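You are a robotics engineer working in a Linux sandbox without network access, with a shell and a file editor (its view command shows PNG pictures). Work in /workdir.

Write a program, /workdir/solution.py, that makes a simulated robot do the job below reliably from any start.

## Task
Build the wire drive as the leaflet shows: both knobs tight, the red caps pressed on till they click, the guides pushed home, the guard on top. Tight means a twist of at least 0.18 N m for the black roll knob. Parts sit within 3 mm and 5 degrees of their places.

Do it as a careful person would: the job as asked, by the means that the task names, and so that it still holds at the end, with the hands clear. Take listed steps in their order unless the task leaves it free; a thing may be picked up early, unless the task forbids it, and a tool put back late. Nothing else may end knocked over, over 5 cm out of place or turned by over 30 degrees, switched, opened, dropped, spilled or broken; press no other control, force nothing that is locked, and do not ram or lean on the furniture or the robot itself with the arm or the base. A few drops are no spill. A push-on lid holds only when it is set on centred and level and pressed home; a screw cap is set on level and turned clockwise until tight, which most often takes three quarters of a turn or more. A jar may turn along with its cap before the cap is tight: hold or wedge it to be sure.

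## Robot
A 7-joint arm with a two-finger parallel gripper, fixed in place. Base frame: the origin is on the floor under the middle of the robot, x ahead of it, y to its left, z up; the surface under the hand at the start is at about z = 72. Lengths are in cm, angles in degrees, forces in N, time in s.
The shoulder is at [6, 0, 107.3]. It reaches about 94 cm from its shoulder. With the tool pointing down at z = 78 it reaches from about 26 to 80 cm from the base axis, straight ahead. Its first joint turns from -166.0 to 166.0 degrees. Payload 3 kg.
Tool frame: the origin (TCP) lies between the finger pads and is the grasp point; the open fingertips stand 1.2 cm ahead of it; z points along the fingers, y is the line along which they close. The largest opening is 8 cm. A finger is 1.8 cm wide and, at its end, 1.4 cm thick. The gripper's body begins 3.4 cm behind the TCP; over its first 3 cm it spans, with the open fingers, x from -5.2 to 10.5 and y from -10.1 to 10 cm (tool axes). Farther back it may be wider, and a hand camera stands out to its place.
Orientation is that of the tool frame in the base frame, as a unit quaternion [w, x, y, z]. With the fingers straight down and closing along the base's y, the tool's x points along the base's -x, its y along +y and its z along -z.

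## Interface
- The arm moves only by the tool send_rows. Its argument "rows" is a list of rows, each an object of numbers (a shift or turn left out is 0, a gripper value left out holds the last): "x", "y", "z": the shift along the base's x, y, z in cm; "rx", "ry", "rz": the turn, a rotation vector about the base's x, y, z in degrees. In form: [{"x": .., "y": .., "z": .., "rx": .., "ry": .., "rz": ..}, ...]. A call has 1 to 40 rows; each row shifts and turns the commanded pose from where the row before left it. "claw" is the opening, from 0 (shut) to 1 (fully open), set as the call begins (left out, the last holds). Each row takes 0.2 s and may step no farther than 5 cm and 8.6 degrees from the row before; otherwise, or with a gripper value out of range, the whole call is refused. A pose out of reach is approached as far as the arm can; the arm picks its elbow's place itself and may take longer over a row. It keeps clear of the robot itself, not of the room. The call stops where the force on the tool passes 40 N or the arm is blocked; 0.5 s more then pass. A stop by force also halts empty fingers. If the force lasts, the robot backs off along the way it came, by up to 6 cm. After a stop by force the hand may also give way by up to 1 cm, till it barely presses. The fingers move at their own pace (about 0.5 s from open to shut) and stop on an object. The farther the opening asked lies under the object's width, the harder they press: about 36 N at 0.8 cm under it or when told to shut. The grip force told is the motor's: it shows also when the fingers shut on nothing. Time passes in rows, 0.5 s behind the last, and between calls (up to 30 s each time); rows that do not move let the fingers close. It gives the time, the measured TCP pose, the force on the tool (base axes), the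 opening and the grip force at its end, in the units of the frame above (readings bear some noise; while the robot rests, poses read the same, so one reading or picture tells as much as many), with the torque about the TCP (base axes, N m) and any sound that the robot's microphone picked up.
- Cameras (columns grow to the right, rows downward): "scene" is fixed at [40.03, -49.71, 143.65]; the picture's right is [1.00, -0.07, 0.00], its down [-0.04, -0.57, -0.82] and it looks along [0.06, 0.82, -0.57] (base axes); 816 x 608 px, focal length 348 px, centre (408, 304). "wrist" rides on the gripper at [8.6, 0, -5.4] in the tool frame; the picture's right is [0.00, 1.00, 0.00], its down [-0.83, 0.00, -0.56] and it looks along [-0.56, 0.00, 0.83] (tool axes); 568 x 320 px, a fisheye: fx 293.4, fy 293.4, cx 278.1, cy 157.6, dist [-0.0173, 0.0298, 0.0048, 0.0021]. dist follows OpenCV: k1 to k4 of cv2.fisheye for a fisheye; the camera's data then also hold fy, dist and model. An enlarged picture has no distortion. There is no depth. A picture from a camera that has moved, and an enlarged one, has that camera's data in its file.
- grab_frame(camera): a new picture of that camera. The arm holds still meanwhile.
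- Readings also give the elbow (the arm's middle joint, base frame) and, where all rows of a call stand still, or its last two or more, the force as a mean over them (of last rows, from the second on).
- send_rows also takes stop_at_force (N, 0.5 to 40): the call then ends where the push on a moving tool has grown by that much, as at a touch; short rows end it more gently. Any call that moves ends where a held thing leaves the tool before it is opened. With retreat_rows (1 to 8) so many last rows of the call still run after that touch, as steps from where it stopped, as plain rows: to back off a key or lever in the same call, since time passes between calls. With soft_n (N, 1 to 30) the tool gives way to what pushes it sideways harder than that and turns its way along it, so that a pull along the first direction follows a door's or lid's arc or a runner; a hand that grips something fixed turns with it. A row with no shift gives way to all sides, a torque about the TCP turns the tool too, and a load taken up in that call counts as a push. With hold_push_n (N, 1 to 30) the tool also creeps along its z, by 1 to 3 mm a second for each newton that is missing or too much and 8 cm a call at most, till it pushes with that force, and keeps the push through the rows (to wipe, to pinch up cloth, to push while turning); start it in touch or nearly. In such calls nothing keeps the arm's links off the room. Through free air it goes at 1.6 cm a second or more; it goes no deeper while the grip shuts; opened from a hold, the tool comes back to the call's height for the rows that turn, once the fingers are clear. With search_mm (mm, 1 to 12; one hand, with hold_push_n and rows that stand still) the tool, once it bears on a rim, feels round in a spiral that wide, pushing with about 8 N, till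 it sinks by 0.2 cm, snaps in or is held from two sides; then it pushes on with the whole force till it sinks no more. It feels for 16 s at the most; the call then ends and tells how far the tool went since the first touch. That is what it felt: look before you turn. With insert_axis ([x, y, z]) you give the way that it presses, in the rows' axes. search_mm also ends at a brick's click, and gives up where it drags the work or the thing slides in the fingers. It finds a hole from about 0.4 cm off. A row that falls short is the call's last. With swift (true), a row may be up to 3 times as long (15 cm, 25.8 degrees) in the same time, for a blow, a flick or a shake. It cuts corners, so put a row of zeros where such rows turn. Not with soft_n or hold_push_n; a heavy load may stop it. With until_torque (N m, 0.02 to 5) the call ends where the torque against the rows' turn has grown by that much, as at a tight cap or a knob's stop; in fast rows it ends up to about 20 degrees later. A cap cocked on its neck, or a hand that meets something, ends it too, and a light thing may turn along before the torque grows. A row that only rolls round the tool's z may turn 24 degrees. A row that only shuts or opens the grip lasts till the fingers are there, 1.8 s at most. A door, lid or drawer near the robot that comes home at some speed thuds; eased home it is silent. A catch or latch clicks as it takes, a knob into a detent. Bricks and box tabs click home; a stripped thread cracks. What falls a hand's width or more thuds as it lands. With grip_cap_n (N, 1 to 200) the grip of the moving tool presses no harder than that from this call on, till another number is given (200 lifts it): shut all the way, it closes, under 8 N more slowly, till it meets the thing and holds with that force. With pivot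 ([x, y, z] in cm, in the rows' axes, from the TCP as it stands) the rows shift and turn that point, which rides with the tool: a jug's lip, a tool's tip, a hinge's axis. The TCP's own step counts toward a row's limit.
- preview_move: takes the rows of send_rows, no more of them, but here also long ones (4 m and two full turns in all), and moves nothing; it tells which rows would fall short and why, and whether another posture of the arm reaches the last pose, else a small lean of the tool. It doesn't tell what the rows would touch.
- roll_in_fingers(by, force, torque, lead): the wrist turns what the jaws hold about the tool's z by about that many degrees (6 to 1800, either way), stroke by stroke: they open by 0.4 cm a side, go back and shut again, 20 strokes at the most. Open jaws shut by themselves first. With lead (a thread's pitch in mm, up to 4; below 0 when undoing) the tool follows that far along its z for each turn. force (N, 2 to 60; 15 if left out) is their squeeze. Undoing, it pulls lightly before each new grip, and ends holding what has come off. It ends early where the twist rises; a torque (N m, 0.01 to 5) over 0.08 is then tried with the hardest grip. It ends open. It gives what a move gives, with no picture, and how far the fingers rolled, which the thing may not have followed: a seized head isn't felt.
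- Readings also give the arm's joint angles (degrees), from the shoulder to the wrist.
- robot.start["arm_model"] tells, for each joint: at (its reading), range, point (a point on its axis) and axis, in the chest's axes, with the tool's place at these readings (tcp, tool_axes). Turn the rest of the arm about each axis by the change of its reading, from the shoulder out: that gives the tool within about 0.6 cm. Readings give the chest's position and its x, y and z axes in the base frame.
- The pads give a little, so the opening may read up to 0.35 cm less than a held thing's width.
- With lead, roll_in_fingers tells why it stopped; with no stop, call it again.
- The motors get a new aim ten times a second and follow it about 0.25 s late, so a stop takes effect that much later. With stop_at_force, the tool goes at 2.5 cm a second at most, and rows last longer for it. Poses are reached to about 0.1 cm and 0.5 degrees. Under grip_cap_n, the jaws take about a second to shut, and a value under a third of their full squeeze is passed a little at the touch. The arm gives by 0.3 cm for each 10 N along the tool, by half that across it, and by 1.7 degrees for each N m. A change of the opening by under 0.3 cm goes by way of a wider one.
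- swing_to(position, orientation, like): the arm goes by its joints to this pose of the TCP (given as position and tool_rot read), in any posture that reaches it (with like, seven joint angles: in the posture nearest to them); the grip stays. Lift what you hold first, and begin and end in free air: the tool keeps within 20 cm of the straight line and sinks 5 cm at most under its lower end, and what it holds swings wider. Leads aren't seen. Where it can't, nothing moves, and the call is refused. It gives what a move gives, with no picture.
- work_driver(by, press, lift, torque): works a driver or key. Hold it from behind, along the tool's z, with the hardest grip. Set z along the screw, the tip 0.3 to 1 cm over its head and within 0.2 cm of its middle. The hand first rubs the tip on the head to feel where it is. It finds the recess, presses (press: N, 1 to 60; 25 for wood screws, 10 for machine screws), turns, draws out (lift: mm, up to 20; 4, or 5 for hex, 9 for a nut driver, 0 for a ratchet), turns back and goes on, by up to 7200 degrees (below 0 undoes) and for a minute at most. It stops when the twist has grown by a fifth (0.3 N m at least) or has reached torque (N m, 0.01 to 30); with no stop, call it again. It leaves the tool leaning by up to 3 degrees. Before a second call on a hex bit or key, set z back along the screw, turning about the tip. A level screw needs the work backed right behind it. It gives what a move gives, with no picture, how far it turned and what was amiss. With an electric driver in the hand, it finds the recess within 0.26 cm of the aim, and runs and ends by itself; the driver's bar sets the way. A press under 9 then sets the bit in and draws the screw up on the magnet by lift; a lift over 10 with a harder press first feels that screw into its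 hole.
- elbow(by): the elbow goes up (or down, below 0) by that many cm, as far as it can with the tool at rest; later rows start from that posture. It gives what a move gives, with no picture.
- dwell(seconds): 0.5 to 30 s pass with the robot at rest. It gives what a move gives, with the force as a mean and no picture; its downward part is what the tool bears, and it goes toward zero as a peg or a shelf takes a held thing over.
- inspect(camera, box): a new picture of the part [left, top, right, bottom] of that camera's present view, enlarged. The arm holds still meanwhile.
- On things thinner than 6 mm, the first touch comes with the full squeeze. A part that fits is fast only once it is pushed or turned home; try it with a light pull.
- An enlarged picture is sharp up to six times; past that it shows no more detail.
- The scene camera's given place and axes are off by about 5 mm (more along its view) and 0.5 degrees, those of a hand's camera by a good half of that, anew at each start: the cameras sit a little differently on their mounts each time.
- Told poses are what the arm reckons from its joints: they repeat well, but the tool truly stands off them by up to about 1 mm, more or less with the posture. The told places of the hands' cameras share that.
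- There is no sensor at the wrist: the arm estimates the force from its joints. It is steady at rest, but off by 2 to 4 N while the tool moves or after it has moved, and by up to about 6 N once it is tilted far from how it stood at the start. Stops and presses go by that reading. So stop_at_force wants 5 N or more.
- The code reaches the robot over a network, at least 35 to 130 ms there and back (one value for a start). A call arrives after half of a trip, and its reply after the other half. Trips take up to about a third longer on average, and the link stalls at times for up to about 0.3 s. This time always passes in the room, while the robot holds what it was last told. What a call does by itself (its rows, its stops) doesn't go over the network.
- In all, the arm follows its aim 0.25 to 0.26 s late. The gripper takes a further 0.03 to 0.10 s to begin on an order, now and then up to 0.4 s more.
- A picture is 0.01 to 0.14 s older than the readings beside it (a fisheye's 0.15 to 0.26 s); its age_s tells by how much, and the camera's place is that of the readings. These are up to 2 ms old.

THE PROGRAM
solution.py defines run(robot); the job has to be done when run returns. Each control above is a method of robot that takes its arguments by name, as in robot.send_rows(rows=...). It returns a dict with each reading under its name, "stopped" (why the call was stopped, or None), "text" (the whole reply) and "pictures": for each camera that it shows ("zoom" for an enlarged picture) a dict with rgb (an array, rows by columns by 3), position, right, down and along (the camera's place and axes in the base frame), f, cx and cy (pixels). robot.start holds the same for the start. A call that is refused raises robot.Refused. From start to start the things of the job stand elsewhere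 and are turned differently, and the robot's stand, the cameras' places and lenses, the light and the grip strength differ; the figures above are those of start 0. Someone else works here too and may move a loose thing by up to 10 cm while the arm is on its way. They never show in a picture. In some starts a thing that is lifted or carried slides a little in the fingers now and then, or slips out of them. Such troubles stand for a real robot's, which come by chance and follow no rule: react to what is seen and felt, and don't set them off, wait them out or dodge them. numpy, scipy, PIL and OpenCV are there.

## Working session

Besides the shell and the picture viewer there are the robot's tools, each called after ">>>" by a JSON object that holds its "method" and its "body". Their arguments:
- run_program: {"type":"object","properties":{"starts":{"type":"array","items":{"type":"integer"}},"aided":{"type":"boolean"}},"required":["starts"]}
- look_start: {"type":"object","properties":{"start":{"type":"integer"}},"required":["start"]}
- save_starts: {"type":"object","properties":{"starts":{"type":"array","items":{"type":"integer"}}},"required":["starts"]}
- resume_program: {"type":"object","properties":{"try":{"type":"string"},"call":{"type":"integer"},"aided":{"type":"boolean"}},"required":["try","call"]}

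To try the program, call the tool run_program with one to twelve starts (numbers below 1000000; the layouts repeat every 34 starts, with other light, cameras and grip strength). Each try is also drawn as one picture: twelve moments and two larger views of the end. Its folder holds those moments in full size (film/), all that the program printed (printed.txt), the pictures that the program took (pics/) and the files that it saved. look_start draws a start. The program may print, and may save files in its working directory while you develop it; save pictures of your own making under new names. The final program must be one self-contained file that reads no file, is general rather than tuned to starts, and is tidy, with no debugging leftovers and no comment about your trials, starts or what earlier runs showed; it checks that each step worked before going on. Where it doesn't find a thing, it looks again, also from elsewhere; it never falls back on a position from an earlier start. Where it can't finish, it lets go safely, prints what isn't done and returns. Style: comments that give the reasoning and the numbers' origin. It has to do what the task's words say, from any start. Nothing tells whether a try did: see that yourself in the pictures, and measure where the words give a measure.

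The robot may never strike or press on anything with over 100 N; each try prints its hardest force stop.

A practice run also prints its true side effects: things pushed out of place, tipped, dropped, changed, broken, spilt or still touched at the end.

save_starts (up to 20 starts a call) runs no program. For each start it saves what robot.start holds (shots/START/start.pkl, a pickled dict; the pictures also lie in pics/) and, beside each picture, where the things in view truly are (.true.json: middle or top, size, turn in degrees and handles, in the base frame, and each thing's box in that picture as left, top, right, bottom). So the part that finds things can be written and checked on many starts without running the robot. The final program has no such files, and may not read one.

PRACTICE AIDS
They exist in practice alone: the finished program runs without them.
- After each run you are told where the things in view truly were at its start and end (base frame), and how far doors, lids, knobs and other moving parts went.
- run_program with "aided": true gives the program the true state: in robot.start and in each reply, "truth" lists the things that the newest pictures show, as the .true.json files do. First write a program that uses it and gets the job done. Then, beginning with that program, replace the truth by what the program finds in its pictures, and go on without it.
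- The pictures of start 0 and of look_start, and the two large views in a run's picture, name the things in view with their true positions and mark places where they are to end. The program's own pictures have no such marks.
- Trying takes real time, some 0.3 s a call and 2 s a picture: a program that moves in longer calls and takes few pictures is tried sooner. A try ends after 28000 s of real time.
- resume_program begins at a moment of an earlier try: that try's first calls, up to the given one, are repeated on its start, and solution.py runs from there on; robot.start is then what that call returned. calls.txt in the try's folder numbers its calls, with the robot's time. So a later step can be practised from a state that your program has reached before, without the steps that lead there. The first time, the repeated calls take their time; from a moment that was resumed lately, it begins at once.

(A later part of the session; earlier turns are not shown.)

```bash
cd /workdir && cat src/35_find.py src/50_arm.py
```

```text
# ---------------------------------------------------------------------------
# Finding parts
# ---------------------------------------------------------------------------

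@dataclass(eq=False)
class Part:
    kind: Kind
    pose: Pose
    score: float = 1.0

    @property
    def solid(self):
        return self.kind.shape.solid.placed(self.pose)


def disc(radius):
    return cv2.getStructuringElement(cv2.MORPH_ELLIPSE, (2 * max(1, int(radius)) + 1,) * 2)


def tones(view, white):
    """Brightness, redness and yellowness, all relative to the table's colour. Measured:
    wood 0.6, 0.2, 0.3; brass 0.6, 0.2, 0.8; blue 0.5, -0.5, -0.6; red 0.5, 1.0, 0.1; black 0.3, 0, 0."""
    colour = (cv2.GaussianBlur(view.rgb, (0, 0), 0.8).astype(np.float32) + 2) / np.float32(white)
    red, green, blue = np.moveaxis(colour, -1, 0)
    return colour.mean(-1), np.log(red / green), np.log(green / blue)


def ramp(values, zero, one):
    return np.clip((values - zero) / (one - zero), 0, 1)


def colour_map(view, colour, white):
    """How well each pixel has the colour, from 0 to 1."""
    bright, red, yellow = tones(view, white)
    if colour == "brass":       # the amber guard is redder, the yellow tray yellower
        return ramp(yellow, 0.3, 0.7) * ramp(yellow, 1.4, 1.1) * ramp(red, 0.42, 0.32) * ramp(bright, 0.15, 0.3)
    if colour == "blue":
        return ramp(yellow, -0.2, -0.5) * ramp(red, -0.1, -0.35)
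    if colour == "red":
        return ramp(red, 0.35, 0.75) * ramp(yellow, 0.6, 0.35)
    if colour == "black":       # the housing's foot is blacker than any part
        return ramp(bright, 0.6, 0.3) * ramp(bright, 0.1, 0.16) * ramp(abs(red), 0.3, 0.15) * ramp(yellow, -0.3, -0.15)
    # White shows against the pale table only as a narrow thing brighter than its surroundings.
    side = int(2.2 * view.scale(view.on_plane(view.centre, BOARD_TOP)))
    around = cv2.morphologyEx(bright, cv2.MORPH_OPEN, np.ones((side, side), np.uint8))
    return ramp(bright / around, 1.0, 1.2) * ramp(abs(yellow), 0.2, 0.1) * ramp(bright, 0.7, 0.95)


def seeds(colours, scale):
    """Pixels in the middle of part-sized patches of a colour map, the widest first."""
    mask = cv2.morphologyEx((colours > 0.55).astype(np.uint8), cv2.MORPH_OPEN, disc(0.1 * scale))
    for contour in cv2.findContours(mask, cv2.RETR_CCOMP, cv2.CHAIN_APPROX_SIMPLE)[0]:
        if cv2.contourArea(contour) < 4 * scale ** 2:       # fills the bores
            cv2.fillPoly(mask, [contour], 1)
    depth = cv2.distanceTransform(np.pad(mask, 1), cv2.DIST_L2, 5)[1:-1, 1:-1]
    found = []
    while depth.max() > 0.3 * scale:
        _, width, _, pixel = cv2.minMaxLoc(depth)
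        if width < 2.8 * scale:
            found.append(np.array(pixel, float))
        cv2.circle(depth, pixel, int(1.5 * width + 0.8 * scale), 0, -1)
    return found


def silhouette(view, solid):
    mask = np.zeros(view.size[::-1], np.uint8)
    for _, wire in solid.pieces:
        cv2.fillConvexPoly(mask, cv2.convexHull(np.clip(view.pixels(wire), -9999, 9999).round().astype(np.int32)), 1)
    return mask


def lies(kind):
    """The ways in which a part may lie, as (tilt from upright, rotation)."""
    def all_round(tilt, step, spin=0, period=360):
        return [(tilt, turn(EZ * yaw) @ turn(EY * tilt) @ turn(EZ * spin)) for yaw in range(0, period, step)]

    if kind is BLOCK:
        return all_round(0, 15, 0, 180) + all_round(90, 12, 0, 180) + all_round(90, 12, 90, 180)
    if kind in (INLET_GUIDE, OUTLET_GUIDE):
        return all_round(90, 10)
    flat = all_round(0, 20 if kind is DRIVE_ROLL else 360, 0, 60)
    if kind.reversible:
        return flat + all_round(14, 45) + all_round(28, 30)
    return flat + all_round(180, 360) + all_round(85, 15) + all_round(22, 45) + all_round(158, 45)


def spun(pose, angle):
    return Pose(pose.p, pose.R @ turn(EZ * angle))


class Finder:
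    """Finds loose parts in one view, given the fixed things that they can rest on."""

    def __init__(self, view, white, furniture, hand):
        self.view, self.white, self.furniture, self.screens = view, white, furniture, furniture + hand
        self.hand = cv2.dilate(silhouette(view, hand), disc(6))

    def ground(self, pixel):
        """The point of the furniture that the pixel shows."""
        ray = np.linspace(self.view.on_plane(pixel, PLATE_TOP + 0.3), self.view.on_plane(pixel, TABLE), 40)
        return ray[np.argmax(self.furniture.distance(ray) < 0.1)]

    def set_on(self, kind, pose, height):
        """Slides the pose along its ray till the part's lowest point is at that height."""
        lowest = (kind.shape.solid.wire @ pose.R[2]).min()
        return Pose(self.view.on_plane(self.view.pixels(pose.p), height - lowest), pose.R)

    def guesses(self, kind, seed, ground, colours):
        """For each way of lying, the best place near the seed and its rating."""
        ticks = np.arange(-1.5, 1.51, 0.12)
        shifts = grid(ticks, ticks, [0])
        shifts = shifts[np.linalg.norm(shifts, axis=1) < 1.55]
        spots = 0.7 * kind.outline[::len(kind.outline) // 16]
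        for _, R in lies(kind):
            pose = self.set_on(kind, Pose(self.view.on_plane(seed, ground), R), ground)
            coloured = sample(colours, self.view.pixels(pose(spots) + shifts[:, None])).mean(1)
            likely = coloured > 0.7 * coloured.max()
            if likely.any():
                rating = rate_shifts(kind.shape, pose, self.view, shifts[likely], 0.06) * (1 + coloured[likely])
                yield rating.max(), kind, pose.shifted(shifts[likely][rating.argmax()])

    def settle(self, kind, pose):
        """Fitted poses: first a free one, then those in which it lies flat on a known level."""
        view, screens = self.view, self.screens.near(np.linspace(pose.p + EZ * 2, self.view.eye, 30), 3)
        spins = np.arange(0, kind.period, 15) if 0 < kind.period < 180 else [0]
        pose, agreement = max((fit(kind.shape, spun(pose, spin), [view], [0.4, 0.4, 0.5, 10, 10, 10],
                                   [0.2, 0.15, 0.1, 0.06, 0.04], screens) for spin in spins), key=lambda f: f[1])
        yield pose, 0.88 * agreement     # odd poses are the rarer ones
        for axis in (EZ, -EZ, unit(pose.axis * [1, 1, 0])):
            R = shortest_turn(pose.axis, axis) @ pose.R
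            if kind is BLOCK and abs(axis[2]) < 0.5:
                face = R[:, np.argmax(abs(R[2]))]
                R = shortest_turn(face, EZ * np.sign(face[2])) @ R
            if np.linalg.norm(turn_vector(R @ pose.R.T)) < 9:
                for height in (TABLE, BOARD_TOP, BOARD_TOP + 0.8, PLATE_TOP):
                    flat = self.set_on(kind, Pose(pose.p, R), height)
                    if abs(flat.p[2] - pose.p[2]) < 1.5 and self.rests(kind, flat):
                        yield fit(kind.shape, flat, [view], [0.2, 0.2, 0.05, 0.3, 0.3, 5], [0.1, 0.06, 0.04], screens)

    def rests(self, kind, pose):
        """Whether it touches the furniture there, neither afloat nor sunk in."""
        return abs(self.furniture.distance(pose(kind.shape.solid.wire)).min()) < 0.45

    def judge(self, kind, pose, agreement, colours):
        """Scores a pose by its edges and by the colour being inside it rather than around it."""
        shape = kind.shape.solid if kind.patch is None else Solid([(None, kind.patch)])
        inner = silhouette(self.view, Solid((None, pose(wire)) for _, wire in shape.pieces))
        around = cv2.dilate(inner, disc(0.35 * self.view.scale(pose.p))) > inner
        points = pose(0.7 * kind.outline)
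        shown = self.view.inside(self.view.pixels(points)) & ~self.screens.hides(points + EZ * 0.6, self.view.eye, 0)
        if shown.mean() < 0.75 or not around.any():
            return 0.0
        contrast = colours[inner > 0].mean() - colours[around].mean()
        return agreement * np.sqrt(ramp(contrast, 0.1, 0.8) * shown.mean()) * (1.0 if self.rests(kind, pose) else 0.8)

    def which_end(self, cap):
        """A cap looks much the same from both ends, but for its dark bore."""
        toward = np.sign(cap.axis @ (self.view.eye - cap.p))
        middle, rim = (sample(self.view.smooth, self.view.pixels(cap(ring(r, 0.7 * toward, 12)[None, :, :3]))).mean()
                       for r in (0.2, 0.68))
        return cap if (middle < 0.9 * rim) == (toward < 0) else cap * Pose(R=turn(EX * 180))

    def identify(self, seed, ground, kinds, colours):
        guesses = sorted((g for kind in kinds for g in self.guesses(kind, seed, ground, colours)), key=lambda g: -g[0])
        tried, parts = [], []
        for rating, kind, pose in guesses:
            if rating < 0.8 * guesses[0][0] or len(tried) == 6:
                break
            if any(kind is other and angle_between(pose.axis, axis) < 18 for other, axis in tried):
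                continue
            tried.append((kind, pose.axis))
            for fitted, agreement in self.settle(kind, self.which_end(pose) if kind is CAP else pose):
                if kind is not CAP or self.which_end(fitted) is fitted:
                    parts.append(Part(kind, fitted, self.judge(kind, fitted, agreement, colours)))
        return max(parts, key=lambda part: part.score, default=None)

    def parts(self, names, wanted=lambda point: True):
        """The parts of the named colours whose places are `wanted`, the surest first."""
        scale = self.view.scale(self.view.on_plane(self.view.centre, BOARD_TOP))
        parts = []
        for name in names:
            colours = (colour_map(self.view, name, self.white) * (1 - self.hand)).astype(np.float32)
            for seed in seeds(colours, scale):
                point = self.ground(seed)
                explained = any(part.score > 0.55 and silhouette(self.view, part.solid)[int(seed[1]), int(seed[0])]
                                for part in parts)
                if wanted(point) and not explained:
                    kinds = [kind for kind in LOOSE_KINDS if kind.colour == name]
                    parts += filter(None, [self.identify(seed, point[2], kinds, colours)])
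        kept = []
        for part in sorted(parts, key=lambda part: -part.score):
            if part.score > 0.35 and all(other.solid.distance(part.pose.p)[0] > 0.8 for other in kept):
                kept.append(part)
        return kept


# ---------------------------------------------------------------------------
# The arm
# ---------------------------------------------------------------------------

DOWN = np.diag([-1.0, 1.0, -1.0])      # fingers down, the camera looking towards +x
ROW_SHIFT, ROW_TURN, MAX_ROWS = 4.5, 8.3, 40    # just inside the limits of send_rows
FULL_OPENING = 8.0


def tool_axes(yaw, pitch=0.0, roll=0.0):
    """Fingers down and the camera looking along yaw; pitch > 0 lifts the camera."""
    return turn(EZ * yaw) @ turn(EY * pitch) @ turn(EX * roll) @ DOWN


def tool_yaw(R):
    return heading(R[:, 1]) - 90


class Kinematics:
    """The arm's joints, to tell what it can reach and where its wrist then is."""

    def __init__(self, start):
        model = start["arm_model"]
        chest = Pose(start["chest position"], np.array(start["chest axes"]).T)
        self.at, self.limits = np.array(model["at"]), np.array(model["range"])
        self.points = chest(model["point"])
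        self.axes = unit(np.array(model["axis"])) @ chest.R.T
        self.tool = chest * Pose(model["tcp"], np.array(model["tool_axes"]).T)
        self.shoulder = self.points[1]

    def bearing(self, point):
        return heading(point - self.shoulder)

    def radius(self, point):
        return np.hypot(*(point - self.shoulder)[:2])

    def twist(self, pose):
        """The tool's yaw, unwrapped so that the last joint stays within its range,
        whose middle is 45 degrees left of the arm's own bearing."""
        middle = self.bearing(pose.p) + 45
        return middle + wrap(tool_yaw(pose.R) - middle)

    def forward(self, q):
        R, p = np.tile(np.eye(3), (len(q), 1, 1)), np.zeros((len(q), 3))
        points, axes = [], []
        for j in range(7):
            points.append(R @ self.points[j] + p)
            axes.append(R @ self.axes[j])
            R = R @ turn((q[:, j, None] - self.at[j]) * self.axes[j])
            p = points[-1] - R @ self.points[j]
        return R @ self.tool.p + p, R @ self.tool.R, np.stack(points, 1), np.stack(axes, 1)

    def solve(self, poses):
        """For each pose: whether it is in easy reach, and the wrist's and elbow's places."""
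        goal_p, goal_R = np.array([t.p for t in poses]), np.array([t.R for t in poses])
        # Begin elbow-up, in the upright plane through the goal.
        q = np.array([[self.bearing(t.p), 30, 0, 100, 0, 50, self.bearing(t.p) - self.twist(t)] for t in poses])
        low, high = self.limits[:, 0] + 4, self.limits[:, 1] - 4
        low[3] = 38     # at 27 degrees the elbow is stretched straight
        ease = np.array([1, 1, 0.4, 1, 1, 1, 1])    # keeps the elbow from swinging out
        for _ in range(30):
            p, R, points, axes = self.forward(q)
            miss = np.c_[goal_p - p, 20 * np.radians(turn_vector(goal_R @ R.transpose(0, 2, 1)))]
            J = np.concatenate([np.cross(axes, p[:, None] - points), 20 * axes], 2) * ease[:, None]
            pull = np.linalg.solve(J.transpose(0, 2, 1) @ J + np.eye(6), miss[..., None])
            step = np.degrees((J @ pull)[..., 0]) * ease
            q = np.clip(q + step / np.maximum(1, abs(step).max(1, keepdims=True) / 15), low, high)
        return np.linalg.norm(miss, axis=1) < 0.15, points[:, 5], points[:, 3]


class Arm:
    """Sends the rows, and keeps the latest readings and the commanded pose."""

    def __init__(self, robot):
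        self.robot = robot
        self.joints = Kinematics(robot.start)
        self.read(robot.start)
        self.aim = self.pose
        self.lens = View(robot.start["pictures"]["wrist"])
        self.lens.camera = self.pose.inverse() * self.lens.told      # kept in the tool frame
        self.mount = Pose()
        self.heard = ""

    def read(self, reply):
        w, x, y, z = reply["tool_rot"]
        self.pose = Pose(reply["position"], Rotation.from_quat([x, y, z, w]).as_matrix())
        self.force = np.array(reply.get("mean force", reply["wrist_force"]))
        self.opening = reply["opening"]
        self.reply = reply

    def call(self, control, aim=None, **arguments):
        """Runs a control. Rows count from the commanded pose, which is `aim` if all went
        as sent. Otherwise it is reckoned from the measured pose and the arm's give."""
        self.read(getattr(self.robot, control)(**arguments))
        self.heard += self.reply["text"]
        give = self.pose.R @ (self.force @ self.pose.R * [0.015, 0.015, 0.03])
        felt = self.pose.shifted(-give if np.linalg.norm(self.force) > 3.5 else 0)
        if aim is None or self.reply["stopped"] or np.linalg.norm(aim.p - felt.p) > 0.3:
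            self.aim = felt
        else:
            # Joint friction scatters single readings, so they are only blended in.
            self.aim = blend(aim, felt, 0.2)
        return self.reply

    def between(self, a, b, step=ROW_SHIFT):
        """Poses from a to b, one for each row, turning the way the last joint allows."""
        yaw_a, yaw_b = self.joints.twist(a), self.joints.twist(b)
        lean_a = turn(-EZ * yaw_a) @ a.R
        lean = turn_vector(turn(-EZ * yaw_b) @ b.R @ lean_a.T)
        n = int(np.ceil(max(1, np.linalg.norm(b.p - a.p) / step,
                            np.hypot(yaw_b - yaw_a, np.linalg.norm(lean)) * 1.1 / ROW_TURN)))
        return [Pose(a.p + f * (b.p - a.p), turn(EZ * (yaw_a + f * (yaw_b - yaw_a))) @ turn(f * lean) @ lean_a)
                for f in np.arange(1, n + 1) / n]

    def rows(self, poses):
        steps = [np.r_[b.p - a.p, turn_vector(b.R @ a.R.T)] for a, b in zip([self.aim] + poses, poses)]
        return [dict(zip(("x", "y", "z", "rx", "ry", "rz"), step.tolist())) for step in steps]

    def path(self, start, goals, step=ROW_SHIFT):
        """One pose for each row. It waits a row at each corner, which the arm would cut."""
        poses = []
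        for a, b in zip([start, *goals], goals):
            if not alike(a, b, 0.002, 0.02):
                poses += poses[-1:] + self.between(a, b, step)
        return poses or [goals[-1]]

    def move(self, *goals, step=ROW_SHIFT, settle=0, **options):
        """Goes through the goals in straight lines. True unless it was stopped."""
        poses = self.path(self.aim, goals, step) + [goals[-1]] * settle
        rows = self.rows(poses)
        for i in range(0, len(rows), MAX_ROWS):
            if self.call("send_rows", poses[i:i + MAX_ROWS][-1], rows=rows[i:i + MAX_ROWS], **options)["stopped"]:
                return False
        return True

    def set_opening(self, width, **options):
        claw = float(np.clip(width / FULL_OPENING, 0, 1))
        self.call("send_rows", self.aim, rows=[{}], claw=claw, **options)
        return self.opening

    @property
    def hand(self):
        return (fingers(self.opening) + Solid(PALM.pieces[:1])).placed(self.pose)

    def calibrate(self):
        """The camera sits up to 0.8 cm off its told place. The pads, which it always sees, say how."""
        self.mount = Pose()
        view, pads = self.picture(self.pose(EZ * 0.3), 6.5).within(self.pose), pad_edges(self.opening)
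        shifts = grid(*[np.arange(-0.96, 0.97, 0.08)] * 3)
        rough = Pose(shifts[rate_shifts(pads, Pose(), view, shifts, 0.06).argmax()])
        found, agreement = fit(pads, rough, [view], [1, 1, 1, 0, 0, 0], [0.2, 0.12, 0.06, 0.05])
        self.mount = found.inverse()
        return agreement

    def picture(self, point, radius):
        """An enlarged wrist picture of what lies within `radius` of the point."""
        target = self.pose.local(point)
        half = max(self.lens.f * np.arctan(radius / np.linalg.norm(target - self.lens.eye)), self.lens.size[0] / 12)
        middle = np.clip(self.lens.pixels(target), 20, self.lens.size - 20)
        # The box has to stay within the frame; the enlargement is square about its middle.
        half = np.minimum(half, np.minimum(middle, self.lens.size - middle))
        reply = self.robot.inspect(camera="wrist", box=np.r_[middle - half, middle + half].tolist())
        return View(reply["pictures"]["zoom"], self.pose).remounted(self.mount)


def blend(a, b, share):
    return Pose(a.p + share * (b.p - a.p), turn(share * turn_vector(b.R @ a.R.T)) @ a.R)


def alike(a, b, distance, angle):
    return np.linalg.norm(a.p - b.p) < distance and np.linalg.norm(turn_vector(a.R @ b.R.T)) < angle
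```

```bash
cd /workdir && cat src/55_plan.py src/70_build.py dev/aid.py dev/x1.py
```

```text
# ---------------------------------------------------------------------------
# Planning: where the hand fits
# ---------------------------------------------------------------------------

TABLE_TOP = box((-300, 300), (-300, 300), (TABLE - 5, TABLE), 1000)
PICK_PLAY, RELEASE_PLAY = 0.9, 0.45      # how much wider than the part the jaws open
LOOK_HEIGHT = 5.0                        # of the last look above a grasp


class Bench:
    """What is known to be on the table."""

    def __init__(self):
        self.housing = None
        self.boards = Solid()
        self.leaflet = Solid()
        self.clutter = Solid()
        self.loose = []         # parts as last seen; some may turn out to be none
        self.done = []          # seats that hold their parts

    @property
    def fitted(self):
        return union(seat.kind.shape.solid.placed(self.housing * seat.pose) for seat in self.done)

    @property
    def drive(self):
        return HOUSING.solid.placed(self.housing) + self.fitted

    @property
    def furniture(self):
        return TABLE_TOP + self.boards + self.drive + self.leaflet

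    def wanted(self, kind):
        return sum(seat.kind is kind and seat not in self.done for seat in SEATS)

    def likeliest(self, kind):
        return sorted((part for part in self.loose if part.kind is kind), key=lambda part: -part.score)

    def obstacles(self, but=None):
        parts = [part for kind in LOOSE_KINDS + [GUARD] for i, part in enumerate(self.likeliest(kind))
                 if part is not but and (i < self.wanted(kind) or part.score > 0.7)]
        return self.furniture + self.clutter + union(part.solid for part in parts)


@dataclass(eq=False)
class Hold:
    """A part in the fingers: its pose in the tool frame and its width there."""
    kind: Kind
    pose: Pose
    width: float

    @property
    def solid(self):
        return self.kind.shape.solid.placed(self.pose)


class Planner:
    """Chooses poses of the hand that are within reach and clear of the things around."""

    def __init__(self, arm, obstacles):
        self.arm, self.obstacles = arm, obstacles

    def reachable(self, poses):
        """Which poses the arm reaches with its wrist and forearm clear."""
        if not poses:
            return np.zeros(0, bool)
        ok, wrist, elbow = self.arm.joints.solve(poses)
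        return ok & (self.obstacles.distance(wrist) > 8) & (self.obstacles.distance((2 * wrist + elbow) / 3) > 7)

    def crowding(self, pose, opening):
        """A cost for how near the hand comes to things; infinite where it doesn't fit."""
        near = self.obstacles.near(pose(-EZ * 1.0), 6)
        tips = fingers(opening).gap(near, pose)
        if tips < 0.06:
            return np.inf
        palm = PALM.gap(self.obstacles.near(pose([[0, 0, -7], [0, 0, -16]]), 14), pose)
        if palm < 0.2:
            return np.inf
        # The fingertips are meant to come close to what is under them, but not to what is beside them.
        sides = fingers(opening).gap(near, pose.shifted(EZ * 0.35))
        return 10 * max(0, 0.4 - sides) + 2 * max(0, 1.2 - palm) ** 2

    def best(self, options, judge, enough=12):
        """The cheapest of the (cost, pose, ...) options, once `judge` has added its own cost to
        those within reach. It stops when no later one can win or it has seen enough."""
        options = sorted(options, key=lambda option: option[0])
        best, good = (np.inf, None), 0
        for start in range(0, len(options), 150):
            batch = options[start:start + 150]
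            for option in compress(batch, self.reachable([option[1] for option in batch])):
                if option[0] >= best[0] or good >= enough:
                    return best
                cost = option[0] + judge(*option[1:])
                good += np.isfinite(cost)
                if cost < best[0]:
                    best = (cost, *option[1:])
        return best

    def effort(self, pose):
        """A small cost for leaning and for turning the wrist towards its limits."""
        roll = abs(pose.R[2, 1])
        twist = abs(self.arm.joints.twist(pose) - self.arm.joints.bearing(pose.p) - 45)
        return (angle_between(pose.axis, -EZ) / 35) ** 2 + 8 * roll + 0.2 * twist / 90 + max(0, twist - 135) / 10

    def blind(self, pose, part):
        """The share of a part that the camera would not see from there."""
        points = part.pose(0.7 * part.kind.outline[::4]) + EZ * 0.6
        return self.obstacles.hides(points, pose(self.arm.lens.eye), 0).mean()

    def viewpoint(self, point, distances, yaw, pitches=(0, 15, -15, 30, -30)):
        """A pose from which the camera looks freely at the point, its yaw near the one asked."""
        options = []
        for distance, pitch, aside in grid(distances, pitches, np.arange(-180, 180, 30)):
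            R = tool_axes(yaw + aside, pitch)
            pose = Pose(point - R @ self.arm.lens.camera([0, 0, distance]), R)
            cost = (distance - distances[0]) / 4 + abs(pitch - pitches[0]) / 15 + abs(aside) / 90
            options.append((cost + self.effort(Pose(pose.p, tool_axes(yaw + aside))), pose))
        around = point + np.vstack([ring(r, 0.8, 8)[:, :3] for r in (1.0, 2.5)])
        around = around[self.obstacles.distance(around) > 0.05]
        hand = PALM + fingers(FULL_OPENING)

        def judge(pose):
            if hand.gap(self.obstacles, pose) < 1.5:
                return np.inf
            return 12 * self.obstacles.hides(around, pose(self.arm.lens.eye), 0).sum() / 16

        return self.best(options, judge, 40)[1]

    def route(self, goal, load):
        """Corners of the lowest free way to the goal: up, across, and down again."""
        start, joints, moving = self.arm.aim, self.arm.joints, PALM + fingers(self.arm.opening) + load
        lowest = max(start.p[2], goal.p[2])
        # A way round for where the straight line passes too near the robot or too far from it.
        bearing = (joints.bearing(start.p) + joints.bearing(goal.p)) / 2
        middle = joints.shoulder + 48 * turn(EZ * bearing) @ EX
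        corners = [goal]
        for height in lowest + np.array([0, 3, 6, 9, 12, 16, 20, 26]):
            up, down, via = (Pose([*p[:2], height], R) for p, R in (
                (start.p, start.R), (goal.p, goal.R), (middle, tool_axes((joints.twist(start) + joints.twist(goal)) / 2))))
            for corners in ([down], [via, down]):
                poses = self.arm.path(up, corners, 2.5)
                if all(moving.gap(self.obstacles.near(pose(-EZ * 8), 22), pose) > 1.2 for pose in poses) \
                        and self.reachable(poses).all():
                    return [up, *corners, goal]
        return [up, *corners, goal]

    # Grasps

    def grasps(self, part):
        """Ways to take a part, as (cost, tool pose, hold, key). Holds with one key are
        the same but for a spin that the part's symmetry makes up for."""
        kind = part.kind
        keyed = kind.period if kind.period >= 60 else 10
        spins = range(0, 360, 90 if kind is BLOCK else 10)
        ends = [np.eye(3), turn(EX * 180)] if kind.reversible else [np.eye(3)]
        for pose in (Pose(part.pose.p, part.pose.R @ end) for end in ends):
            if kind.reversible and pose.axis[2] < -0.3:
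                continue
            for spin, pitch in grid(spins, np.arange(-175, 181, 5)):
                R = tool_axes(spin, pitch)
                if -(pose.R @ R)[2, 2] < np.cos(np.radians(53)) or abs((pose.R @ R)[2, 1]) > 0.4:
                    continue
                width = 1.6 if kind is BLOCK and spin % 180 else kind.width
                for depth in (0.35, 0.55, 0.75, 0.9, 1.05):
                    hand = Pose(EZ * kind.grip - depth * R[:, 2], R)
                    cost = self.effort(pose * hand) + 2.5 * (depth - 0.35) ** 2
                    yield cost, pose * hand, Hold(kind, hand.inverse(), width), (spin % keyed, pitch, depth)

    def pick(self, part, outlook):
        """The grasp that is best for taking the part and for what `outlook` says of the hold."""
        known = {}

        def judge(pose, hold, key):
            if known.get(key) == np.inf:
                return np.inf
            cost = self.crowding(pose, hold.width + PICK_PLAY)
            if np.isfinite(cost) and key not in known:
                known[key] = outlook(hold)
            return cost + known.get(key, 0) + 3 * self.blind(pose.shifted(EZ * LOOK_HEIGHT), part)

        return self.best(self.grasps(part), judge, 60)[:3]

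    def placing(self, hold, goal, run):
        """The best (cost, tool pose, part pose) for putting the held part at the goal."""
        kind = hold.kind
        # A knob has to sit on the wrist's own axis to be screwed on; the others may be a little askew.
        askew = angle_between(hold.pose.axis, -EZ)
        if kind not in (INLET_GUIDE, OUTLET_GUIDE, GUARD) and askew > (4 if kind is KNOB else 26):
            return np.inf, None, None
        options = []
        for spin in np.arange(0, 360, kind.period if kind.period >= 60 else 5):
            pose = spun(goal, spin) * hold.pose.inverse()
            if angle_between(pose.axis, -EZ) < 53 and abs(pose.R[2, 1]) < 0.4:
                options.append((self.effort(pose), pose, spun(goal, spin)))

        def judge(pose, _):
            if not self.reachable([pose.shifted((run + 0.6) * goal.axis + EZ * 4)])[0]:
                return np.inf
            return self.crowding(pose, hold.width + RELEASE_PLAY)

        return (*self.best(options, judge, 30), None)[:3]


# ---------------------------------------------------------------------------
# Building
# ---------------------------------------------------------------------------

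class Builder:
    def __init__(self, robot):
        self.arm = Arm(robot)
        self.bench = Bench()
        self.white = None
        self.hold = None

    def planner(self, but=None):
        return Planner(self.arm, self.bench.obstacles(but))

    def travel(self, goal, but=None, **options):
        load = self.hold.solid if self.hold else Solid()
        self.arm.move(*self.planner(but).route(goal, load), settle=1, **options)
        return alike(self.arm.pose, goal, 0.6, 3)

    def approach(self, goal, force=8, step=0.5):
        """A slow move that ends at a touch. Gives how far it is from the goal."""
        self.arm.move(goal, step=step, stop_at_force=force)
        return np.linalg.norm(goal.p - self.arm.pose.p)

    # Looking

    def finder(self, view):
        return Finder(view, self.white, self.bench.furniture, self.arm.hand)

    def look_at(self, part):
        """The part as a picture from here shows it, if it is still about there."""
        view = self.arm.picture(part.pose.p, 4.0)
        found = self.finder(view).parts([part.kind.colour], lambda point: np.linalg.norm((point - part.pose.p)[:2]) < 4.5)
        found = [other for other in found if other.kind is part.kind]
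        return min(found, key=lambda other: np.linalg.norm(other.pose.p - part.pose.p), default=None)

    def measure_housing(self, view, spread=0.3):
        screens = self.arm.hand + self.bench.fitted + (self.hold.solid.placed(self.arm.pose) if self.hold else Solid())
        ticks = np.arange(-1.5 * spread, 1.5 * spread + 0.01, 0.08)
        shifts = grid(ticks, ticks, np.arange(-0.24, 0.25, 0.08))
        pose = self.bench.housing
        pose = pose.shifted(shifts[rate_shifts(HOUSING, pose, view, shifts, 0.05, screens).argmax()])
        pose, agreement = fit(HOUSING, pose, [view], [0.2, 0.2, 0.2, 0.15, 0.15, 0.5], [0.15, 0.1, 0.06, 0.04, 0.04], screens)
        if agreement > 0.45:
            self.bench.housing = pose
        return agreement

    def measure_hold(self, view):
        """Finds how the part really sits between the pads, which leave it free along x and z and about y."""
        hold, view, screens = self.hold, view.within(self.arm.pose), fingers(self.arm.opening)
        kind, ticks = hold.kind, np.arange(-0.8, 0.81, 0.08)
        shifts = grid(ticks, [0], ticks)
        guesses = []
        for tilt in (0, -8, 8, -16, 16):
            pose = Pose(hold.pose.p, turn(EY * tilt) @ hold.pose.R)
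            rating = rate_shifts(kind.shape, pose, view, shifts, 0.05, screens) - 0.04 * np.linalg.norm(shifts, axis=1)
            guesses.append((rating.max(), pose.shifted(shifts[rating.argmax()])))
        starts = [hold.pose] + [pose for _, pose in sorted(guesses, key=lambda guess: -guess[0])[:2]]
        spins = (0, 15, 30) if kind is KNOB else (0,)
        fits = [fit(kind.shape, spun(start, spin), [view], [0.2, 0.05, 0.2, 3, 5, 5], [0.15, 0.1, 0.06, 0.04, 0.03], screens)
                for start in starts for spin in spins]
        pose, agreement = max(fits, key=lambda found: found[1])
        if agreement > 0.4:
            hold.pose = pose
        return agreement

    # Taking

    def take(self, part, pose, hold):
        arm = self.arm
        above = pose.shifted(EZ * LOOK_HEIGHT)
        self.travel(above, part, claw=(hold.width + PICK_PLAY) / FULL_OPENING)
        seen = self.look_at(part)
        if seen is None:
            return False
        # The same grasp on the part as it is now seen.
        was = pose * hold.pose
        axis = seen.pose.axis * np.sign(seen.pose.axis @ was.axis)
        now = Pose(seen.pose.p, shortest_turn(was.axis, axis) @ was.R)
        if part.kind.period >= 60:
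            off = heading(now.R.T @ seen.pose.R[:, 0])
            now = spun(now, wrap(off, part.kind.period))
        pose = now * hold.pose.inverse()
        arm.move(pose.shifted(EZ * (LOOK_HEIGHT - 1.2)))
        if self.approach(pose) > 0.3:
            arm.move(above)
            return False
        hold.pose = arm.pose.inverse() * now
        hold.pose.p[1] = -(hold.pose.R @ (EZ * part.kind.grip))[1]
        width = arm.set_opening(0)
        if abs(width - hold.width) > 0.4:
            arm.set_opening(hold.width + PICK_PLAY)
            arm.move(above)
            return False
        self.hold = hold
        self.bench.loose.remove(part)
        arm.move(arm.aim.shifted(EZ * 2), step=1.0)
        arm.move(above, settle=1)
        self.measure_hold(arm.picture(arm.pose(hold.pose.p), 3.0))
        return True

    # Fitting

    def line_up(self, seat, goal, gap, radius):
        """Measures housing and part in one picture. Gives the tool pose that seats the part."""
        local = self.bench.housing.inverse() * goal
        view = self.arm.picture(self.arm.pose(self.hold.pose.p) - gap * goal.axis / 2, radius)
        before = self.hold.pose
        self.measure_hold(view)
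        self.measure_housing(view)
        goal = self.bench.housing * local
        if self.hold.kind.period < 60:      # a round part's spin is of no account
            self.hold.pose = Pose(self.hold.pose.p, shortest_turn(before.axis, self.hold.pose.axis) @ before.R)
        return goal * self.hold.pose.inverse(), goal

    def install(self, seat):
        arm = self.arm
        _, pose, goal = self.planner().placing(self.hold, self.bench.housing * seat.pose, seat.run)
        out = goal.axis * (seat.run + 0.5)
        self.travel(pose.shifted(out + EZ * 4))
        pose, goal = self.line_up(seat, goal, 6, 9)
        arm.move(pose.shifted(out), step=1.5, settle=1)
        pose, goal = self.line_up(seat, goal, 2, 5.5)
        arm.move(pose.shifted(out - 0.2 * goal.axis), settle=1)
        return self.insert(seat, pose, goal)


# ---- development only ----
import pickle,time
np.set_printoptions(suppress=True,precision=3,linewidth=170)
LOG=[]
def log(*a): print(f"[{LOG[0].arm.reply.get('t',0):6.1f}]",*a,flush=True)
def ps(P): return f"{P.p.round(3)} {turn_vector(P.R).round(1)}"
PICS=[]
_pic=Arm.picture
def _picture(self,point,radius):
    v=_pic(self,point,radius); b=LOG[0]; v.n=len(PICS); PICS.append(v); v.marks=[]; v.opening=self.opening; return v
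Arm.picture=_picture
def dump_pics():
    for v in PICS:
        im=(255*(v.rgb/255.)**.75).astype(np.uint8).copy()
        for px,col in v.marks:
            for u in px: cv2.circle(im,tuple((u*16).astype(int).tolist()),12,col,-1,cv2.LINE_AA,4)
        cv2.imwrite(f'm{v.n:03d}.jpg',im[...,::-1])
    pickle.dump([dict(rgb=v.rgb,f=v.f,c=v.centre,cam=(v.camera.p,v.camera.R),tool=(v.tool.p,v.tool.R),opening=v.opening,note=getattr(v,'note',{})) for v in PICS],open('views.pkl','wb'))
def mark(v,shape,pose,screens,col): v.marks.append((v.pixels(pose(shape.visible_edges(v,pose,screens)[:,:3])),col))
def note(v,**k): v.note={**getattr(v,'note',{}),**k}
def wrap_method(cls,name,after):
    old=getattr(cls,name)
    def new(self,*a,**k):
        t=time.process_time(); r=old(self,*a,**k); after(self,r,time.process_time()-t,*a,**k); return r
    setattr(cls,name,new)
def _mh(b,r,dt,view,*a,**k):
    H=b.bench.housing; log(f'  housing #{view.n} a={r:.2f}',ps(H)); mark(view,HOUSING,H,b.arm.hand+b.bench.fitted+(b.hold.solid.placed(b.arm.pose) if b.hold else Solid()),(0,255,0)); note(view,housing=(H.p,H.R),done=len(b.bench.done))
wrap_method(Builder,'measure_housing',_mh)
def _mo(b,r,dt,view,*a,**k):
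    h=b.hold
    if h is None: return
    log(f'  hold #{view.n} a={r:.2f} open {b.arm.opening}',h.pose.p.round(3),'axis',h.pose.axis.round(3),'spin',round(heading(h.pose.R[:,0]),1)); mark(view,h.kind.shape,b.arm.pose*h.pose,b.arm.hand,(255,0,255)); note(view,hold=(h.kind.name,h.pose.p,h.pose.R))
wrap_method(Builder,'measure_hold',_mo)
def _fp(f,r,dt,*a,**k):
    log(f"  found #{getattr(f.view,'n','?')} {dt:.1f}s",[(p.kind.name.split()[0][:3]+p.kind.name.split()[-1],round(p.score,2),p.pose.p.round(2).tolist(),round(angle_between(p.pose.axis,EZ))) for p in r[:8]])
    for p in r: mark(f.view,p.kind.shape,p.pose,Solid(),(0,255,255))
wrap_method(Finder,'parts',_fp)
def _call(a,r,dt,control,aim=None,**k):
    n=len(k.pop('rows',[])); extra=[l for l in r['text'].split('\n') if any(w in l.lower() for w in('sound','click','crack','thud','stop','rolled','felt','sank','went','short'))]
    if r['stopped'] or extra or VERBOSE: log(f'   {control} n={n}',k,'->',a.pose.p.round(3),'err',None if aim is None else (a.pose.p-aim.p).round(3),'F',a.force.round(1),'M',r['moment'],'op',a.opening,'|',r['stopped'],extra)
wrap_method(Arm,'call',_call)
VERBOSE=True
def truth_bench(b,T):
    B=b.bench
    for t in T:
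        c=np.array(t['centre'],float)
        if 'housing' in t['name']: B.housing=level([*c[:2],PLATE_TOP],t['yaw'])*Pose([0,-2.85,0])
        elif t['name']=='roll board': B.boards+=ROLL_BOARD.solid.placed(level([*c[:2],BOARD_TOP],t['yaw']))
        elif t['name']=='guard board': B.boards+=GUARD_BOARD.solid.placed(level([*c[:2],BOARD_TOP],t['yaw']))
        elif 'leaflet' in t['name']: B.leaflet=convex(np.vstack([grid((-21,21),(-9.7,9.7),[0]),grid((-21,21),(4,9.7),[26.5])]),2).placed(level([*c[:2],TABLE],t['yaw']))
        for k in LOOSE_KINDS+[GUARD]:
            if k.name==t['name']: B.loose.append(Part(k,Pose(c,turn(EZ*t['yaw'])@turn(EX*t['tilt'])),1.))
def insert(self,seat,pose,goal):
    arm=self.arm; kind=seat.kind
    def depth(): return (goal.local(arm.pose(self.hold.pose.p))).round(3)
    log('  before',depth())
    self.approach(pose.shifted(-0.15*goal.axis),force=8,step=.3); log('  after',depth())
    if depth()[2]>.25:
        arm.call('send_rows',rows=[{}]*3,hold_push_n=10,search_mm=2.5,insert_axis=(-goal.axis).tolist()); log(arm.reply['text']); log('  searched',depth())
    if kind is KNOB:
        for i in range(4):
            arm.call('roll_in_fingers',by=1080,force=15,torque=.3,lead=1.0); log(arm.reply['text']); log('  screwed',depth())
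            if arm.reply['stopped']: break
    arm.set_opening(self.hold.width+RELEASE_PLAY); self.hold=None
    arm.move(arm.aim.shifted(EZ*3),step=1.); arm.move(arm.aim.shifted(EZ*4),settle=1)
    v=arm.picture(goal.p,5.5); self.measure_housing(v); G=self.bench.housing*seat.pose
    P,a=max((fit(kind.shape,spun(G,s),[v],[.1,.1,.3,2,2,5],[.2,.15,.1,.05,.04],arm.hand+self.bench.drive) for s in ((0,15,30) if kind is KNOB else (0,))),key=lambda f:f[1]); mark(v,kind.shape,P,arm.hand,(255,0,255)); log('  seated',round(a,2),ps(G.inverse()*P))
    self.bench.done.append(seat); return True
Builder.insert=insert
def run(robot):
    b=Builder(robot); LOG.append(b); arm=b.arm
    try:
        log('calib',arm.calibrate(),arm.mount.p)
        T=list(robot.start['truth']); truth_bench(b,T)
        H=b.bench.housing; g=b.planner().viewpoint(H.p,[36],arm.joints.bearing(H.p),(20,0)); b.travel(g); v=arm.picture(H.p,24)
        T+=[t for t in arm.reply['truth'] if not any(t['name']==u['name'] and t['centre']==u['centre'] for u in T)]; b.bench=Bench(); truth_bench(b,T); log([t['name'] for t in T])
        b.measure_housing(v); px=v.rgb.reshape(-1,3).astype(float); sat=1-px.min(1)/px.max(1).clip(1); b.white=np.median(px[(sat<.3)&(px.mean(1)>np.percentile(px.mean(1),50))],0)
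        for seat in SEATS[:NSEATS]:
            for attempt in range(2):
                part=b.bench.likeliest(seat.kind)[0]; log('===',seat.kind.name,part.pose.p)
                b.travel(b.planner(part).viewpoint(part.pose.p,[19,23,28],arm.joints.bearing(part.pose.p)),claw=1.); seen=b.look_at(part)
                if seen: part.pose=seen.pose
                t=time.process_time(); pl=b.planner(part); c,pose,hold=pl.pick(part,lambda h:pl.placing(h,b.bench.housing*seat.pose,seat.run)[0])
                log('  plan',round(c,2),pose.p,'yaw',round(tool_yaw(pose.R)),ps(hold.pose),round(time.process_time()-t,1),'s')
                if b.take(part,pose,hold) and b.install(seat): break
    finally: dump_pics()
NSEATS=7
```

>>> {"method": "run_program", "body": {"starts": [30], "aided": true}}

```text
start 30: the program crashed; ended at 36 s after 26 calls; force stops 0; side effects: none; picture: runs/009_start30/film.png
truly, at the start (base frame, cm): wire drive housing middle [55.0, 42.3, 78.1], turned -42.0 degrees; brass thrust washer middle [26.7, 51.8, 74.2], turned -45.0 degrees; blue drive roll middle [19.9, 50.1, 72.6], turned -134.0 degrees; black pressure roll middle [57.8, 8.7, 72.6], turned -141.0 degrees; brass thrust washer middle [32.7, 45.8, 74.2], turned -45.0 degrees; blue drive roll middle [44.8, 23.8, 72.6], turned -7.0 degrees; black pressure roll middle [42.9, 34.6, 72.6], turned 160.0 degrees; white inlet guide middle [41.2, 65.7, 73.9], turned 45.0 degrees; brass outlet guide middle [63.8, 20.8, 73.9], turned -136.0 degrees; brass guide block middle [26.7, 44.3, 73.9], turned -63.0 degrees; amber guard middle [71.8, 28.3, 75.2], turned -46.0 degrees; black roll knob middle [42.6, 73.7, 73.4], turned -176.0 degrees; red axle cap middle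 [69.7, 44.7, 72.7], turned 69.0 degrees; black roll knob middle [40.7, 28.1, 73.4], turned 3.0 degrees; red axle cap middle [60.1, 25.6, 73.9], turned -129.0 degrees; roll board middle [36.8, 55.9, 73.3], turned -45.0 degrees
truly, at the end (base frame, cm): wire drive housing middle [55.0, 42.3, 78.1], turned -42.0 degrees; brass thrust washer middle [26.7, 51.8, 74.2], turned -45.0 degrees; blue drive roll middle [19.9, 50.1, 72.6], turned -134.0 degrees; black pressure roll middle [57.8, 8.7, 72.6], turned -141.0 degrees; brass thrust washer middle [32.7, 45.8, 74.2], turned -45.0 degrees; blue drive roll middle [44.8, 23.8, 72.6], turned -7.0 degrees; black pressure roll middle [42.9, 34.6, 72.6], turned 160.0 degrees; white inlet guide middle [41.2, 65.7, 73.9], turned 45.0 degrees; brass outlet guide middle [63.8, 20.8, 73.9], turned -136.0 degrees; brass guide block middle [53.1, 40.1, 79.1], turned -42.0 degrees; amber guard middle [71.8, 28.3, 75.2], turned -46.0 degrees; black roll knob middle [42.6, 73.7, 73.4], turned -176.0 degrees; black roll knob middle [40.7, 28.1, 73.4], turned 3.0 degrees; red axle cap middle [60.1, 25.6, 73.9], turned -129.0 degrees; roll board middle [36.8, 55.9, 73.3], turned -45.0 degrees; folded blue t-shirt middle [18.3, 77.4, 74.9], turned -44.0 degrees
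axis': [-0.0011709308767658463, -0.00340695127418233, -0.9999935107808943]} -> [53.   40.11 80.43] err None F [-0.2  0.8  6.6] M [-0.24, 0.03, 0.03] op 0.97 | stopped in row 3: it sank and bears again, or is held from two sides; the commanded pose is now the measured one ['the tool went since the first touch: [-0.4, 0.02, -1.0]', 'stopped in row 3: it sank and bears again, or is held from two sides; the commanded pose is now the measured one']
[  29.2] t: 29.2
position: [53.0, 40.11, 80.43]
tool_rot: [-0.015, 0.931, -0.363, -0.003]
wrist_force: [0.8, 2.3, 0.8]
mean force: [-0.22, 0.85, 6.59]
moment: [-0.24, 0.03, 0.03]
opening: 0.97
finger_force: 24.9
joint angles: [27.6, 35.4, 12.6, 112.4, -11.4, 32.1, -90.0]
elbow: [27.21, 13.11, 128.4]
joints allow a turn about the tool's z of: [250.0, -140.0]
the tool went since the first touch: [-0.4, 0.02, -1.0]
chest position: [-0.0, 0.01, 107.3]
chest axes: [[1.0, 0.0, 0.0], [0.0, 1.0, 0.0], [0.0, 0.0, 1.0]]
stopped in row 3: it sank and bears again, or is held from two sides; the commanded pose is now the measured one
[  29.2]   searched [ 0.289  0.204 -0.174]
[  30.2]    send_rows n=1 {'claw': 0.18125} -> [53.   40.1  80.41] err [-0.004 -0.     0.177] F [0.6 2.  0.7] M [-0.2, 0.11, 0.02] op 1.47 | None []
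[  31.4]    send_rows n=3 {} -> [53.04 40.08 83.36] err [ 0.037 -0.02   0.092] F [-1.   1.8 -0.6] M [-0.21, 0.02, -0.02] op 1.47 | None []
[  32.4]    send_rows n=2 {} -> [53.01 40.11 87.39] err [-0.     0.014  0.103] F [1.  0.4 0.3] M [0.03, 0.23, -0.14] op 1.47 | None []
[  32.4]   housing #7 a=0.72 [53.305 40.248 78.22 ] [ -0.2  -0.1 -42. ]
[  32.4]   seated 0.85 [ 0.029 -0.011 -0.178] [-0.3 -1.2  0.2]
[  32.4] === brass thrust washer [26.7 51.8 74.2]
[  35.8]    send_rows n=13 {'claw': 1.0} -> [26.03 49.88 84.59] err [0.008 0.075 0.048] F [0.  3.  2.8] M [-0.26, 0.07, -0.1] op 8.0 | None []
[  35.8]   found #8 0.3s [('brawasher', np.float64(0.64), [26.9, 51.77, 74.17], 0)]
Traceback (most recent call last):
  File "solution.py", line 1368, in run
    t=time.process_time(); pl=b.planner(part); c,pose,hold=pl.pick(part,lambda h:pl.placing(h,b.bench.housing*seat.pose,seat.run)[0])
                                               ^^^^^^^^^^^
ValueError: not enough values to unpack (expected 3, got 2)
```

```bash
cd /workdir && cut -c1-260 runs/009_start30/printed.txt | head -60; ls runs/009_start30 runs/009_start30/*/ | head -60
```

```text
[   0.0] calib 0.9316851290873441 [-0.089 -0.059  0.28 ]
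[   2.6]    send_rows n=9 {} -> [ 51.14  38.34 105.18] err [-0.041 -0.054  0.063] F [0.3 1.4 0.3] M [-0.04, 0.09, 0.0] op 8.0 | None []
[   2.6] ['wire drive housing', 'brass thrust washer', 'blue drive roll', 'black pressure roll', 'brass thrust washer', 'blue drive roll', 'black pressure roll', 'white inlet guide', 'brass outlet guide', 'brass guide block', 'amber guard', 'black roll knob', 
[   2.6]   housing #1 a=0.72 [53.228 40.003 78.191] [ -0.1   0.  -41.9]
[   2.6] === brass guide block [26.7 44.3 73.9]
[   6.1]    send_rows n=13 {'claw': 1.0} -> [25.89 42.31 84.21] err [-0.019 -0.037 -0.032] F [-0.8  0.7  1. ] M [-0.09, -0.06, -0.01] op 8.0 | None []
[   6.1]   found #2 0.3s [('brablock', np.float64(0.63), [26.93, 44.51, 73.64], 1)]
[   6.1]   plan 0.22 [26.934 44.519 74.986] yaw -243 [0.   0.   1.35] [  0. 180.   0.] 0.2 s
[   9.3]    send_rows n=10 {'claw': 0.2375} -> [26.97 44.52 80.01] err [0.036 0.001 0.024] F [1.  2.6 0.3] M [-0.28, 0.16, 0.03] op 1.9 | None []
[   9.3]   found #3 0.2s [('brablock', np.float64(0.85), [26.86, 44.34, 73.91], 0)]
[  10.4]    send_rows n=1 {} -> [26.86 44.36 79.09] err [0.009 0.021 0.031] F [1.3 1.6 1.7] M [-0.15, 0.18, -0.01] op 1.9 | None []
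[  12.5]    send_rows n=8 {'stop_at_force': 8} -> [26.88 44.35 75.26] err [0.029 0.011 0.001] F [1.3 2.1 1.9] M [-0.21, 0.25, 0.03] op 1.9 | None []
[  13.5]    send_rows n=1 {'claw': 0.0} -> [26.9  44.37 75.24] err [ 0.043  0.029 -0.019] F [2.1 2.5 3.9] M [-0.23, 0.27, 0.03] op 0.97 | None []
[  14.5]    send_rows n=2 {} -> [26.87 44.3  77.18] err [ 0.011 -0.04  -0.052] F [-0.1  2.2 -1.5] M [-0.16, 0.08, -0.08] op 0.97 | None []
[  15.5]    send_rows n=2 {} -> [26.96 44.51 79.95] err [ 0.026 -0.009 -0.036] F [ 0.1  1.5 -1.5] M [-0.13, 0.02, 0.02] op 0.97 | None []
[  15.5]   hold #4 a=0.46 open 0.97 [-0.211 -0.003  1.388] axis [-0.007 -0.002 -1.   ] spin 179.8
[  18.7]    send_rows n=12 {} -> [53.44 39.82 85.9 ] err [ 0.049 -0.034 -0.077] F [0.7 4.2 0.3] M [-0.42, 0.03, -0.05] op 0.97 | None []
[  18.7]   hold #5 a=0.62 open 0.97 [-0.16  -0.004  1.387] axis [ 0.02  -0.005 -1.   ] spin -179.9
[  18.7]   housing #5 a=0.80 [53.266 40.205 78.146] [ -0.1  -0.1 -42. ]
[  20.3]    send_rows n=4 {} -> [53.36 40.1  81.95] err [ 0.004 -0.015  0.014] F [-0.5  3.1  0.9] M [-0.27, -0.01, 0.01] op 0.97 | None []
[  20.3]   hold #6 a=0.53 open 0.97 [-0.162  0.002  1.416] axis [-0.013 -0.02  -1.   ] spin 178.7
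[  20.3]   housing #6 a=0.67 [53.237 40.217 78.19 ] [ -0.2  -0.  -41.9]
[  21.4]    send_rows n=2 {} -> [53.39 40.09 81.8 ] err [ 0.035  0.008 -0.004] F [-0.2  1.6 -0.7] M [-0.11, 0.03, -0.02] op 0.97 | None []
[  21.4]   before [-0.031 -0.023  1.195]
[  22.9]    send_rows n=5 {'stop_at_force': 8} -> [53.41 40.07 81.44] err [ 0.056 -0.011  0.986] F [1.1 1.4 0.9] M [-0.15, 0.26, -0.04] op 0.97 | stopped in row 4: the force on the tool changed by as much as was asked; the commanded pose now lies on the row's 
[  22.9]   after [-0.059 -0.023  0.835]
[  29.2]    send_rows n=3 {'hold_push_n': 10, 'search_mm': 2.5, 'insert_axis': [-0.0011709308767658463, -0.00340695127418233, -0.9999935107808943]} -> [53.   40.11 80.43] err None F [-0.2  0.8  6.6] M [-0.24, 0.03, 0.03] op 0.97 | stopped in row 3: it sank and
[  29.2] t: 29.2
position: [53.0, 40.11, 80.43]
tool_rot: [-0.015, 0.931, -0.363, -0.003]
wrist_force: [0.8, 2.3, 0.8]
mean force: [-0.22, 0.85, 6.59]
moment: [-0.24, 0.03, 0.03]
opening: 0.97
finger_force: 24.9
joint angles: [27.6, 35.4, 12.6, 112.4, -11.4, 32.1, -90.0]
elbow: [27.21, 13.11, 128.4]
joints allow a turn about the tool's z of: [250.0, -140.0]
the tool went since the first touch: [-0.4, 0.02, -1.0]
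chest position: [-0.0, 0.01, 107.3]
chest axes: [[1.0, 0.0, 0.0], [0.0, 1.0, 0.0], [0.0, 0.0, 1.0]]
stopped in row 3: it sank and bears again, or is held from two sides; the commanded pose is now the measured one
[  29.2]   searched [ 0.289  0.204 -0.174]
[  30.2]    send_rows n=1 {'claw': 0.18125} -> [53.   40.1  80.41] err [-0.004 -0.     0.177] F [0.6 2.  0.7] M [-0.2, 0.11, 0.02] op 1.47 | None []
[  31.4]    send_rows n=3 {} -> [53.04 40.08 83.36] err [ 0.037 -0.02   0.092] F [-1.   1.8 -0.6] M [-0.21, 0.02, -0.02] op 1.47 | None []
[  32.4]    send_rows n=2 {} -> [53.01 40.11 87.39] err [-0.     0.014  0.103] F [1.  0.4 0.3] M [0.03, 0.23, -0.14] op 1.47 | None []
[  32.4]   housing #7 a=0.72 [53.305 40.248 78.22 ] [ -0.2  -0.1 -42. ]
[  32.4]   seated 0.85 [ 0.029 -0.011 -0.178] [-0.3 -1.2  0.2]
[  32.4] === brass thrust washer [26.7 51.8 74.2]
[  35.8]    send_rows n=13 {'claw': 1.0} -> [26.03 49.88 84.59] err [0.008 0.075 0.048] F [0.  3.  2.8] M [-0.26, 0.07, -0.1] op 8.0 | None []
[  35.8]   found #8 0.3s [('brawasher', np.float64(0.64), [26.9, 51.77, 74.17], 0)]
Traceback (most recent call last):
  File "solution.py", line 1368, in run
    t=time.process_time(); pl=b.planner(part); c,pose,hold=pl.pick(part,lambda h:pl.placing(h,b.bench.housing*seat.pose,seat.run)[0])
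                                               ^^^^^^^^^^^
ValueError: not enough values to unpack (expected 3, got 2)
runs/009_start30:
calls.txt
film
film.png
m000.jpg
m001.jpg
m002.jpg
m003.jpg
m004.jpg
m005.jpg
m006.jpg
m007.jpg
m008.jpg
pics
printed.txt
solution.py
views.pkl

runs/009_start30/film/:
00_0s.png
01_6s.png
02_6s.png
03_13s.png
04_13s.png
05_19s.png
06_19s.png
07_29s.png
08_29s.png
09_36s.png
10_36s.png
11_36s.png

runs/009_start30/pics/:
000_scene.json
000_scene.png
000_wrist.json
000_wrist.png
001_zoom.json
001_zoom.png
003_zoom.json
003_zoom.png
006_zoom.json
006_zoom.png
008_zoom.json
008_zoom.png
015_zoom.json
015_zoom.png
018_zoom.json
018_zoom.png
020_zoom.json
020_zoom.png
028_zoom.json
028_zoom.png
031_zoom.json
031_zoom.png
```

```bash
cd /workdir && R=runs/009_start30 && python3 dev/grid.py g 3 568 $R/m003.jpg $R/m004.jpg $R/m005.jpg $R/m006.jpg $R/m007.jpg $R/m008.jpg; cat dev/grid.py; ls v | head -0
```

```text
import sys,cv2,numpy as np
out,nc,sz=sys.argv[1],int(sys.argv[2]),int(sys.argv[3])
ims=[]
for n in sys.argv[4:]:
    im=cv2.imread(n); f=sz/im.shape[1]
    im=cv2.resize(im,None,fx=f,fy=f,interpolation=cv2.INTER_AREA if f<1 else cv2.INTER_CUBIC)
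    cv2.putText(im,n.split('/')[-1][:-4],(4,16),0,.5,(0,0,255),1); ims.append(im)
h=max(i.shape[0] for i in ims); w=max(i.shape[1] for i in ims)
ims=[cv2.copyMakeBorder(i,0,h-i.shape[0],0,w-i.shape[1],0) for i in ims]
while len(ims)%nc: ims.append(np.zeros_like(ims[0]))
cv2.imwrite(out,np.vstack([np.hstack(ims[i:i+nc]) for i in range(0,len(ims),nc)]))Traceback (most recent call last):
  File "/workdir/dev/grid.py", line 11, in <module>
    cv2.imwrite(out,np.vstack([np.hstack(ims[i:i+nc]) for i in range(0,len(ims),nc)]))
    ~~~~~~~~~~~^^^^^^^^^^^^^^^^^^^^^^^^^^^^^^^^^^^^^^^^^^^^^^^^^^^^^^^^^^^^^^^^^^^^^^^
cv2.error: OpenCV(4.12.0) /io/opencv/modules/imgcodecs/src/loadsave.cpp:1051: error: (-2:Unspecified error) could not find a writer for the specified extension in function 'imwrite_'
```

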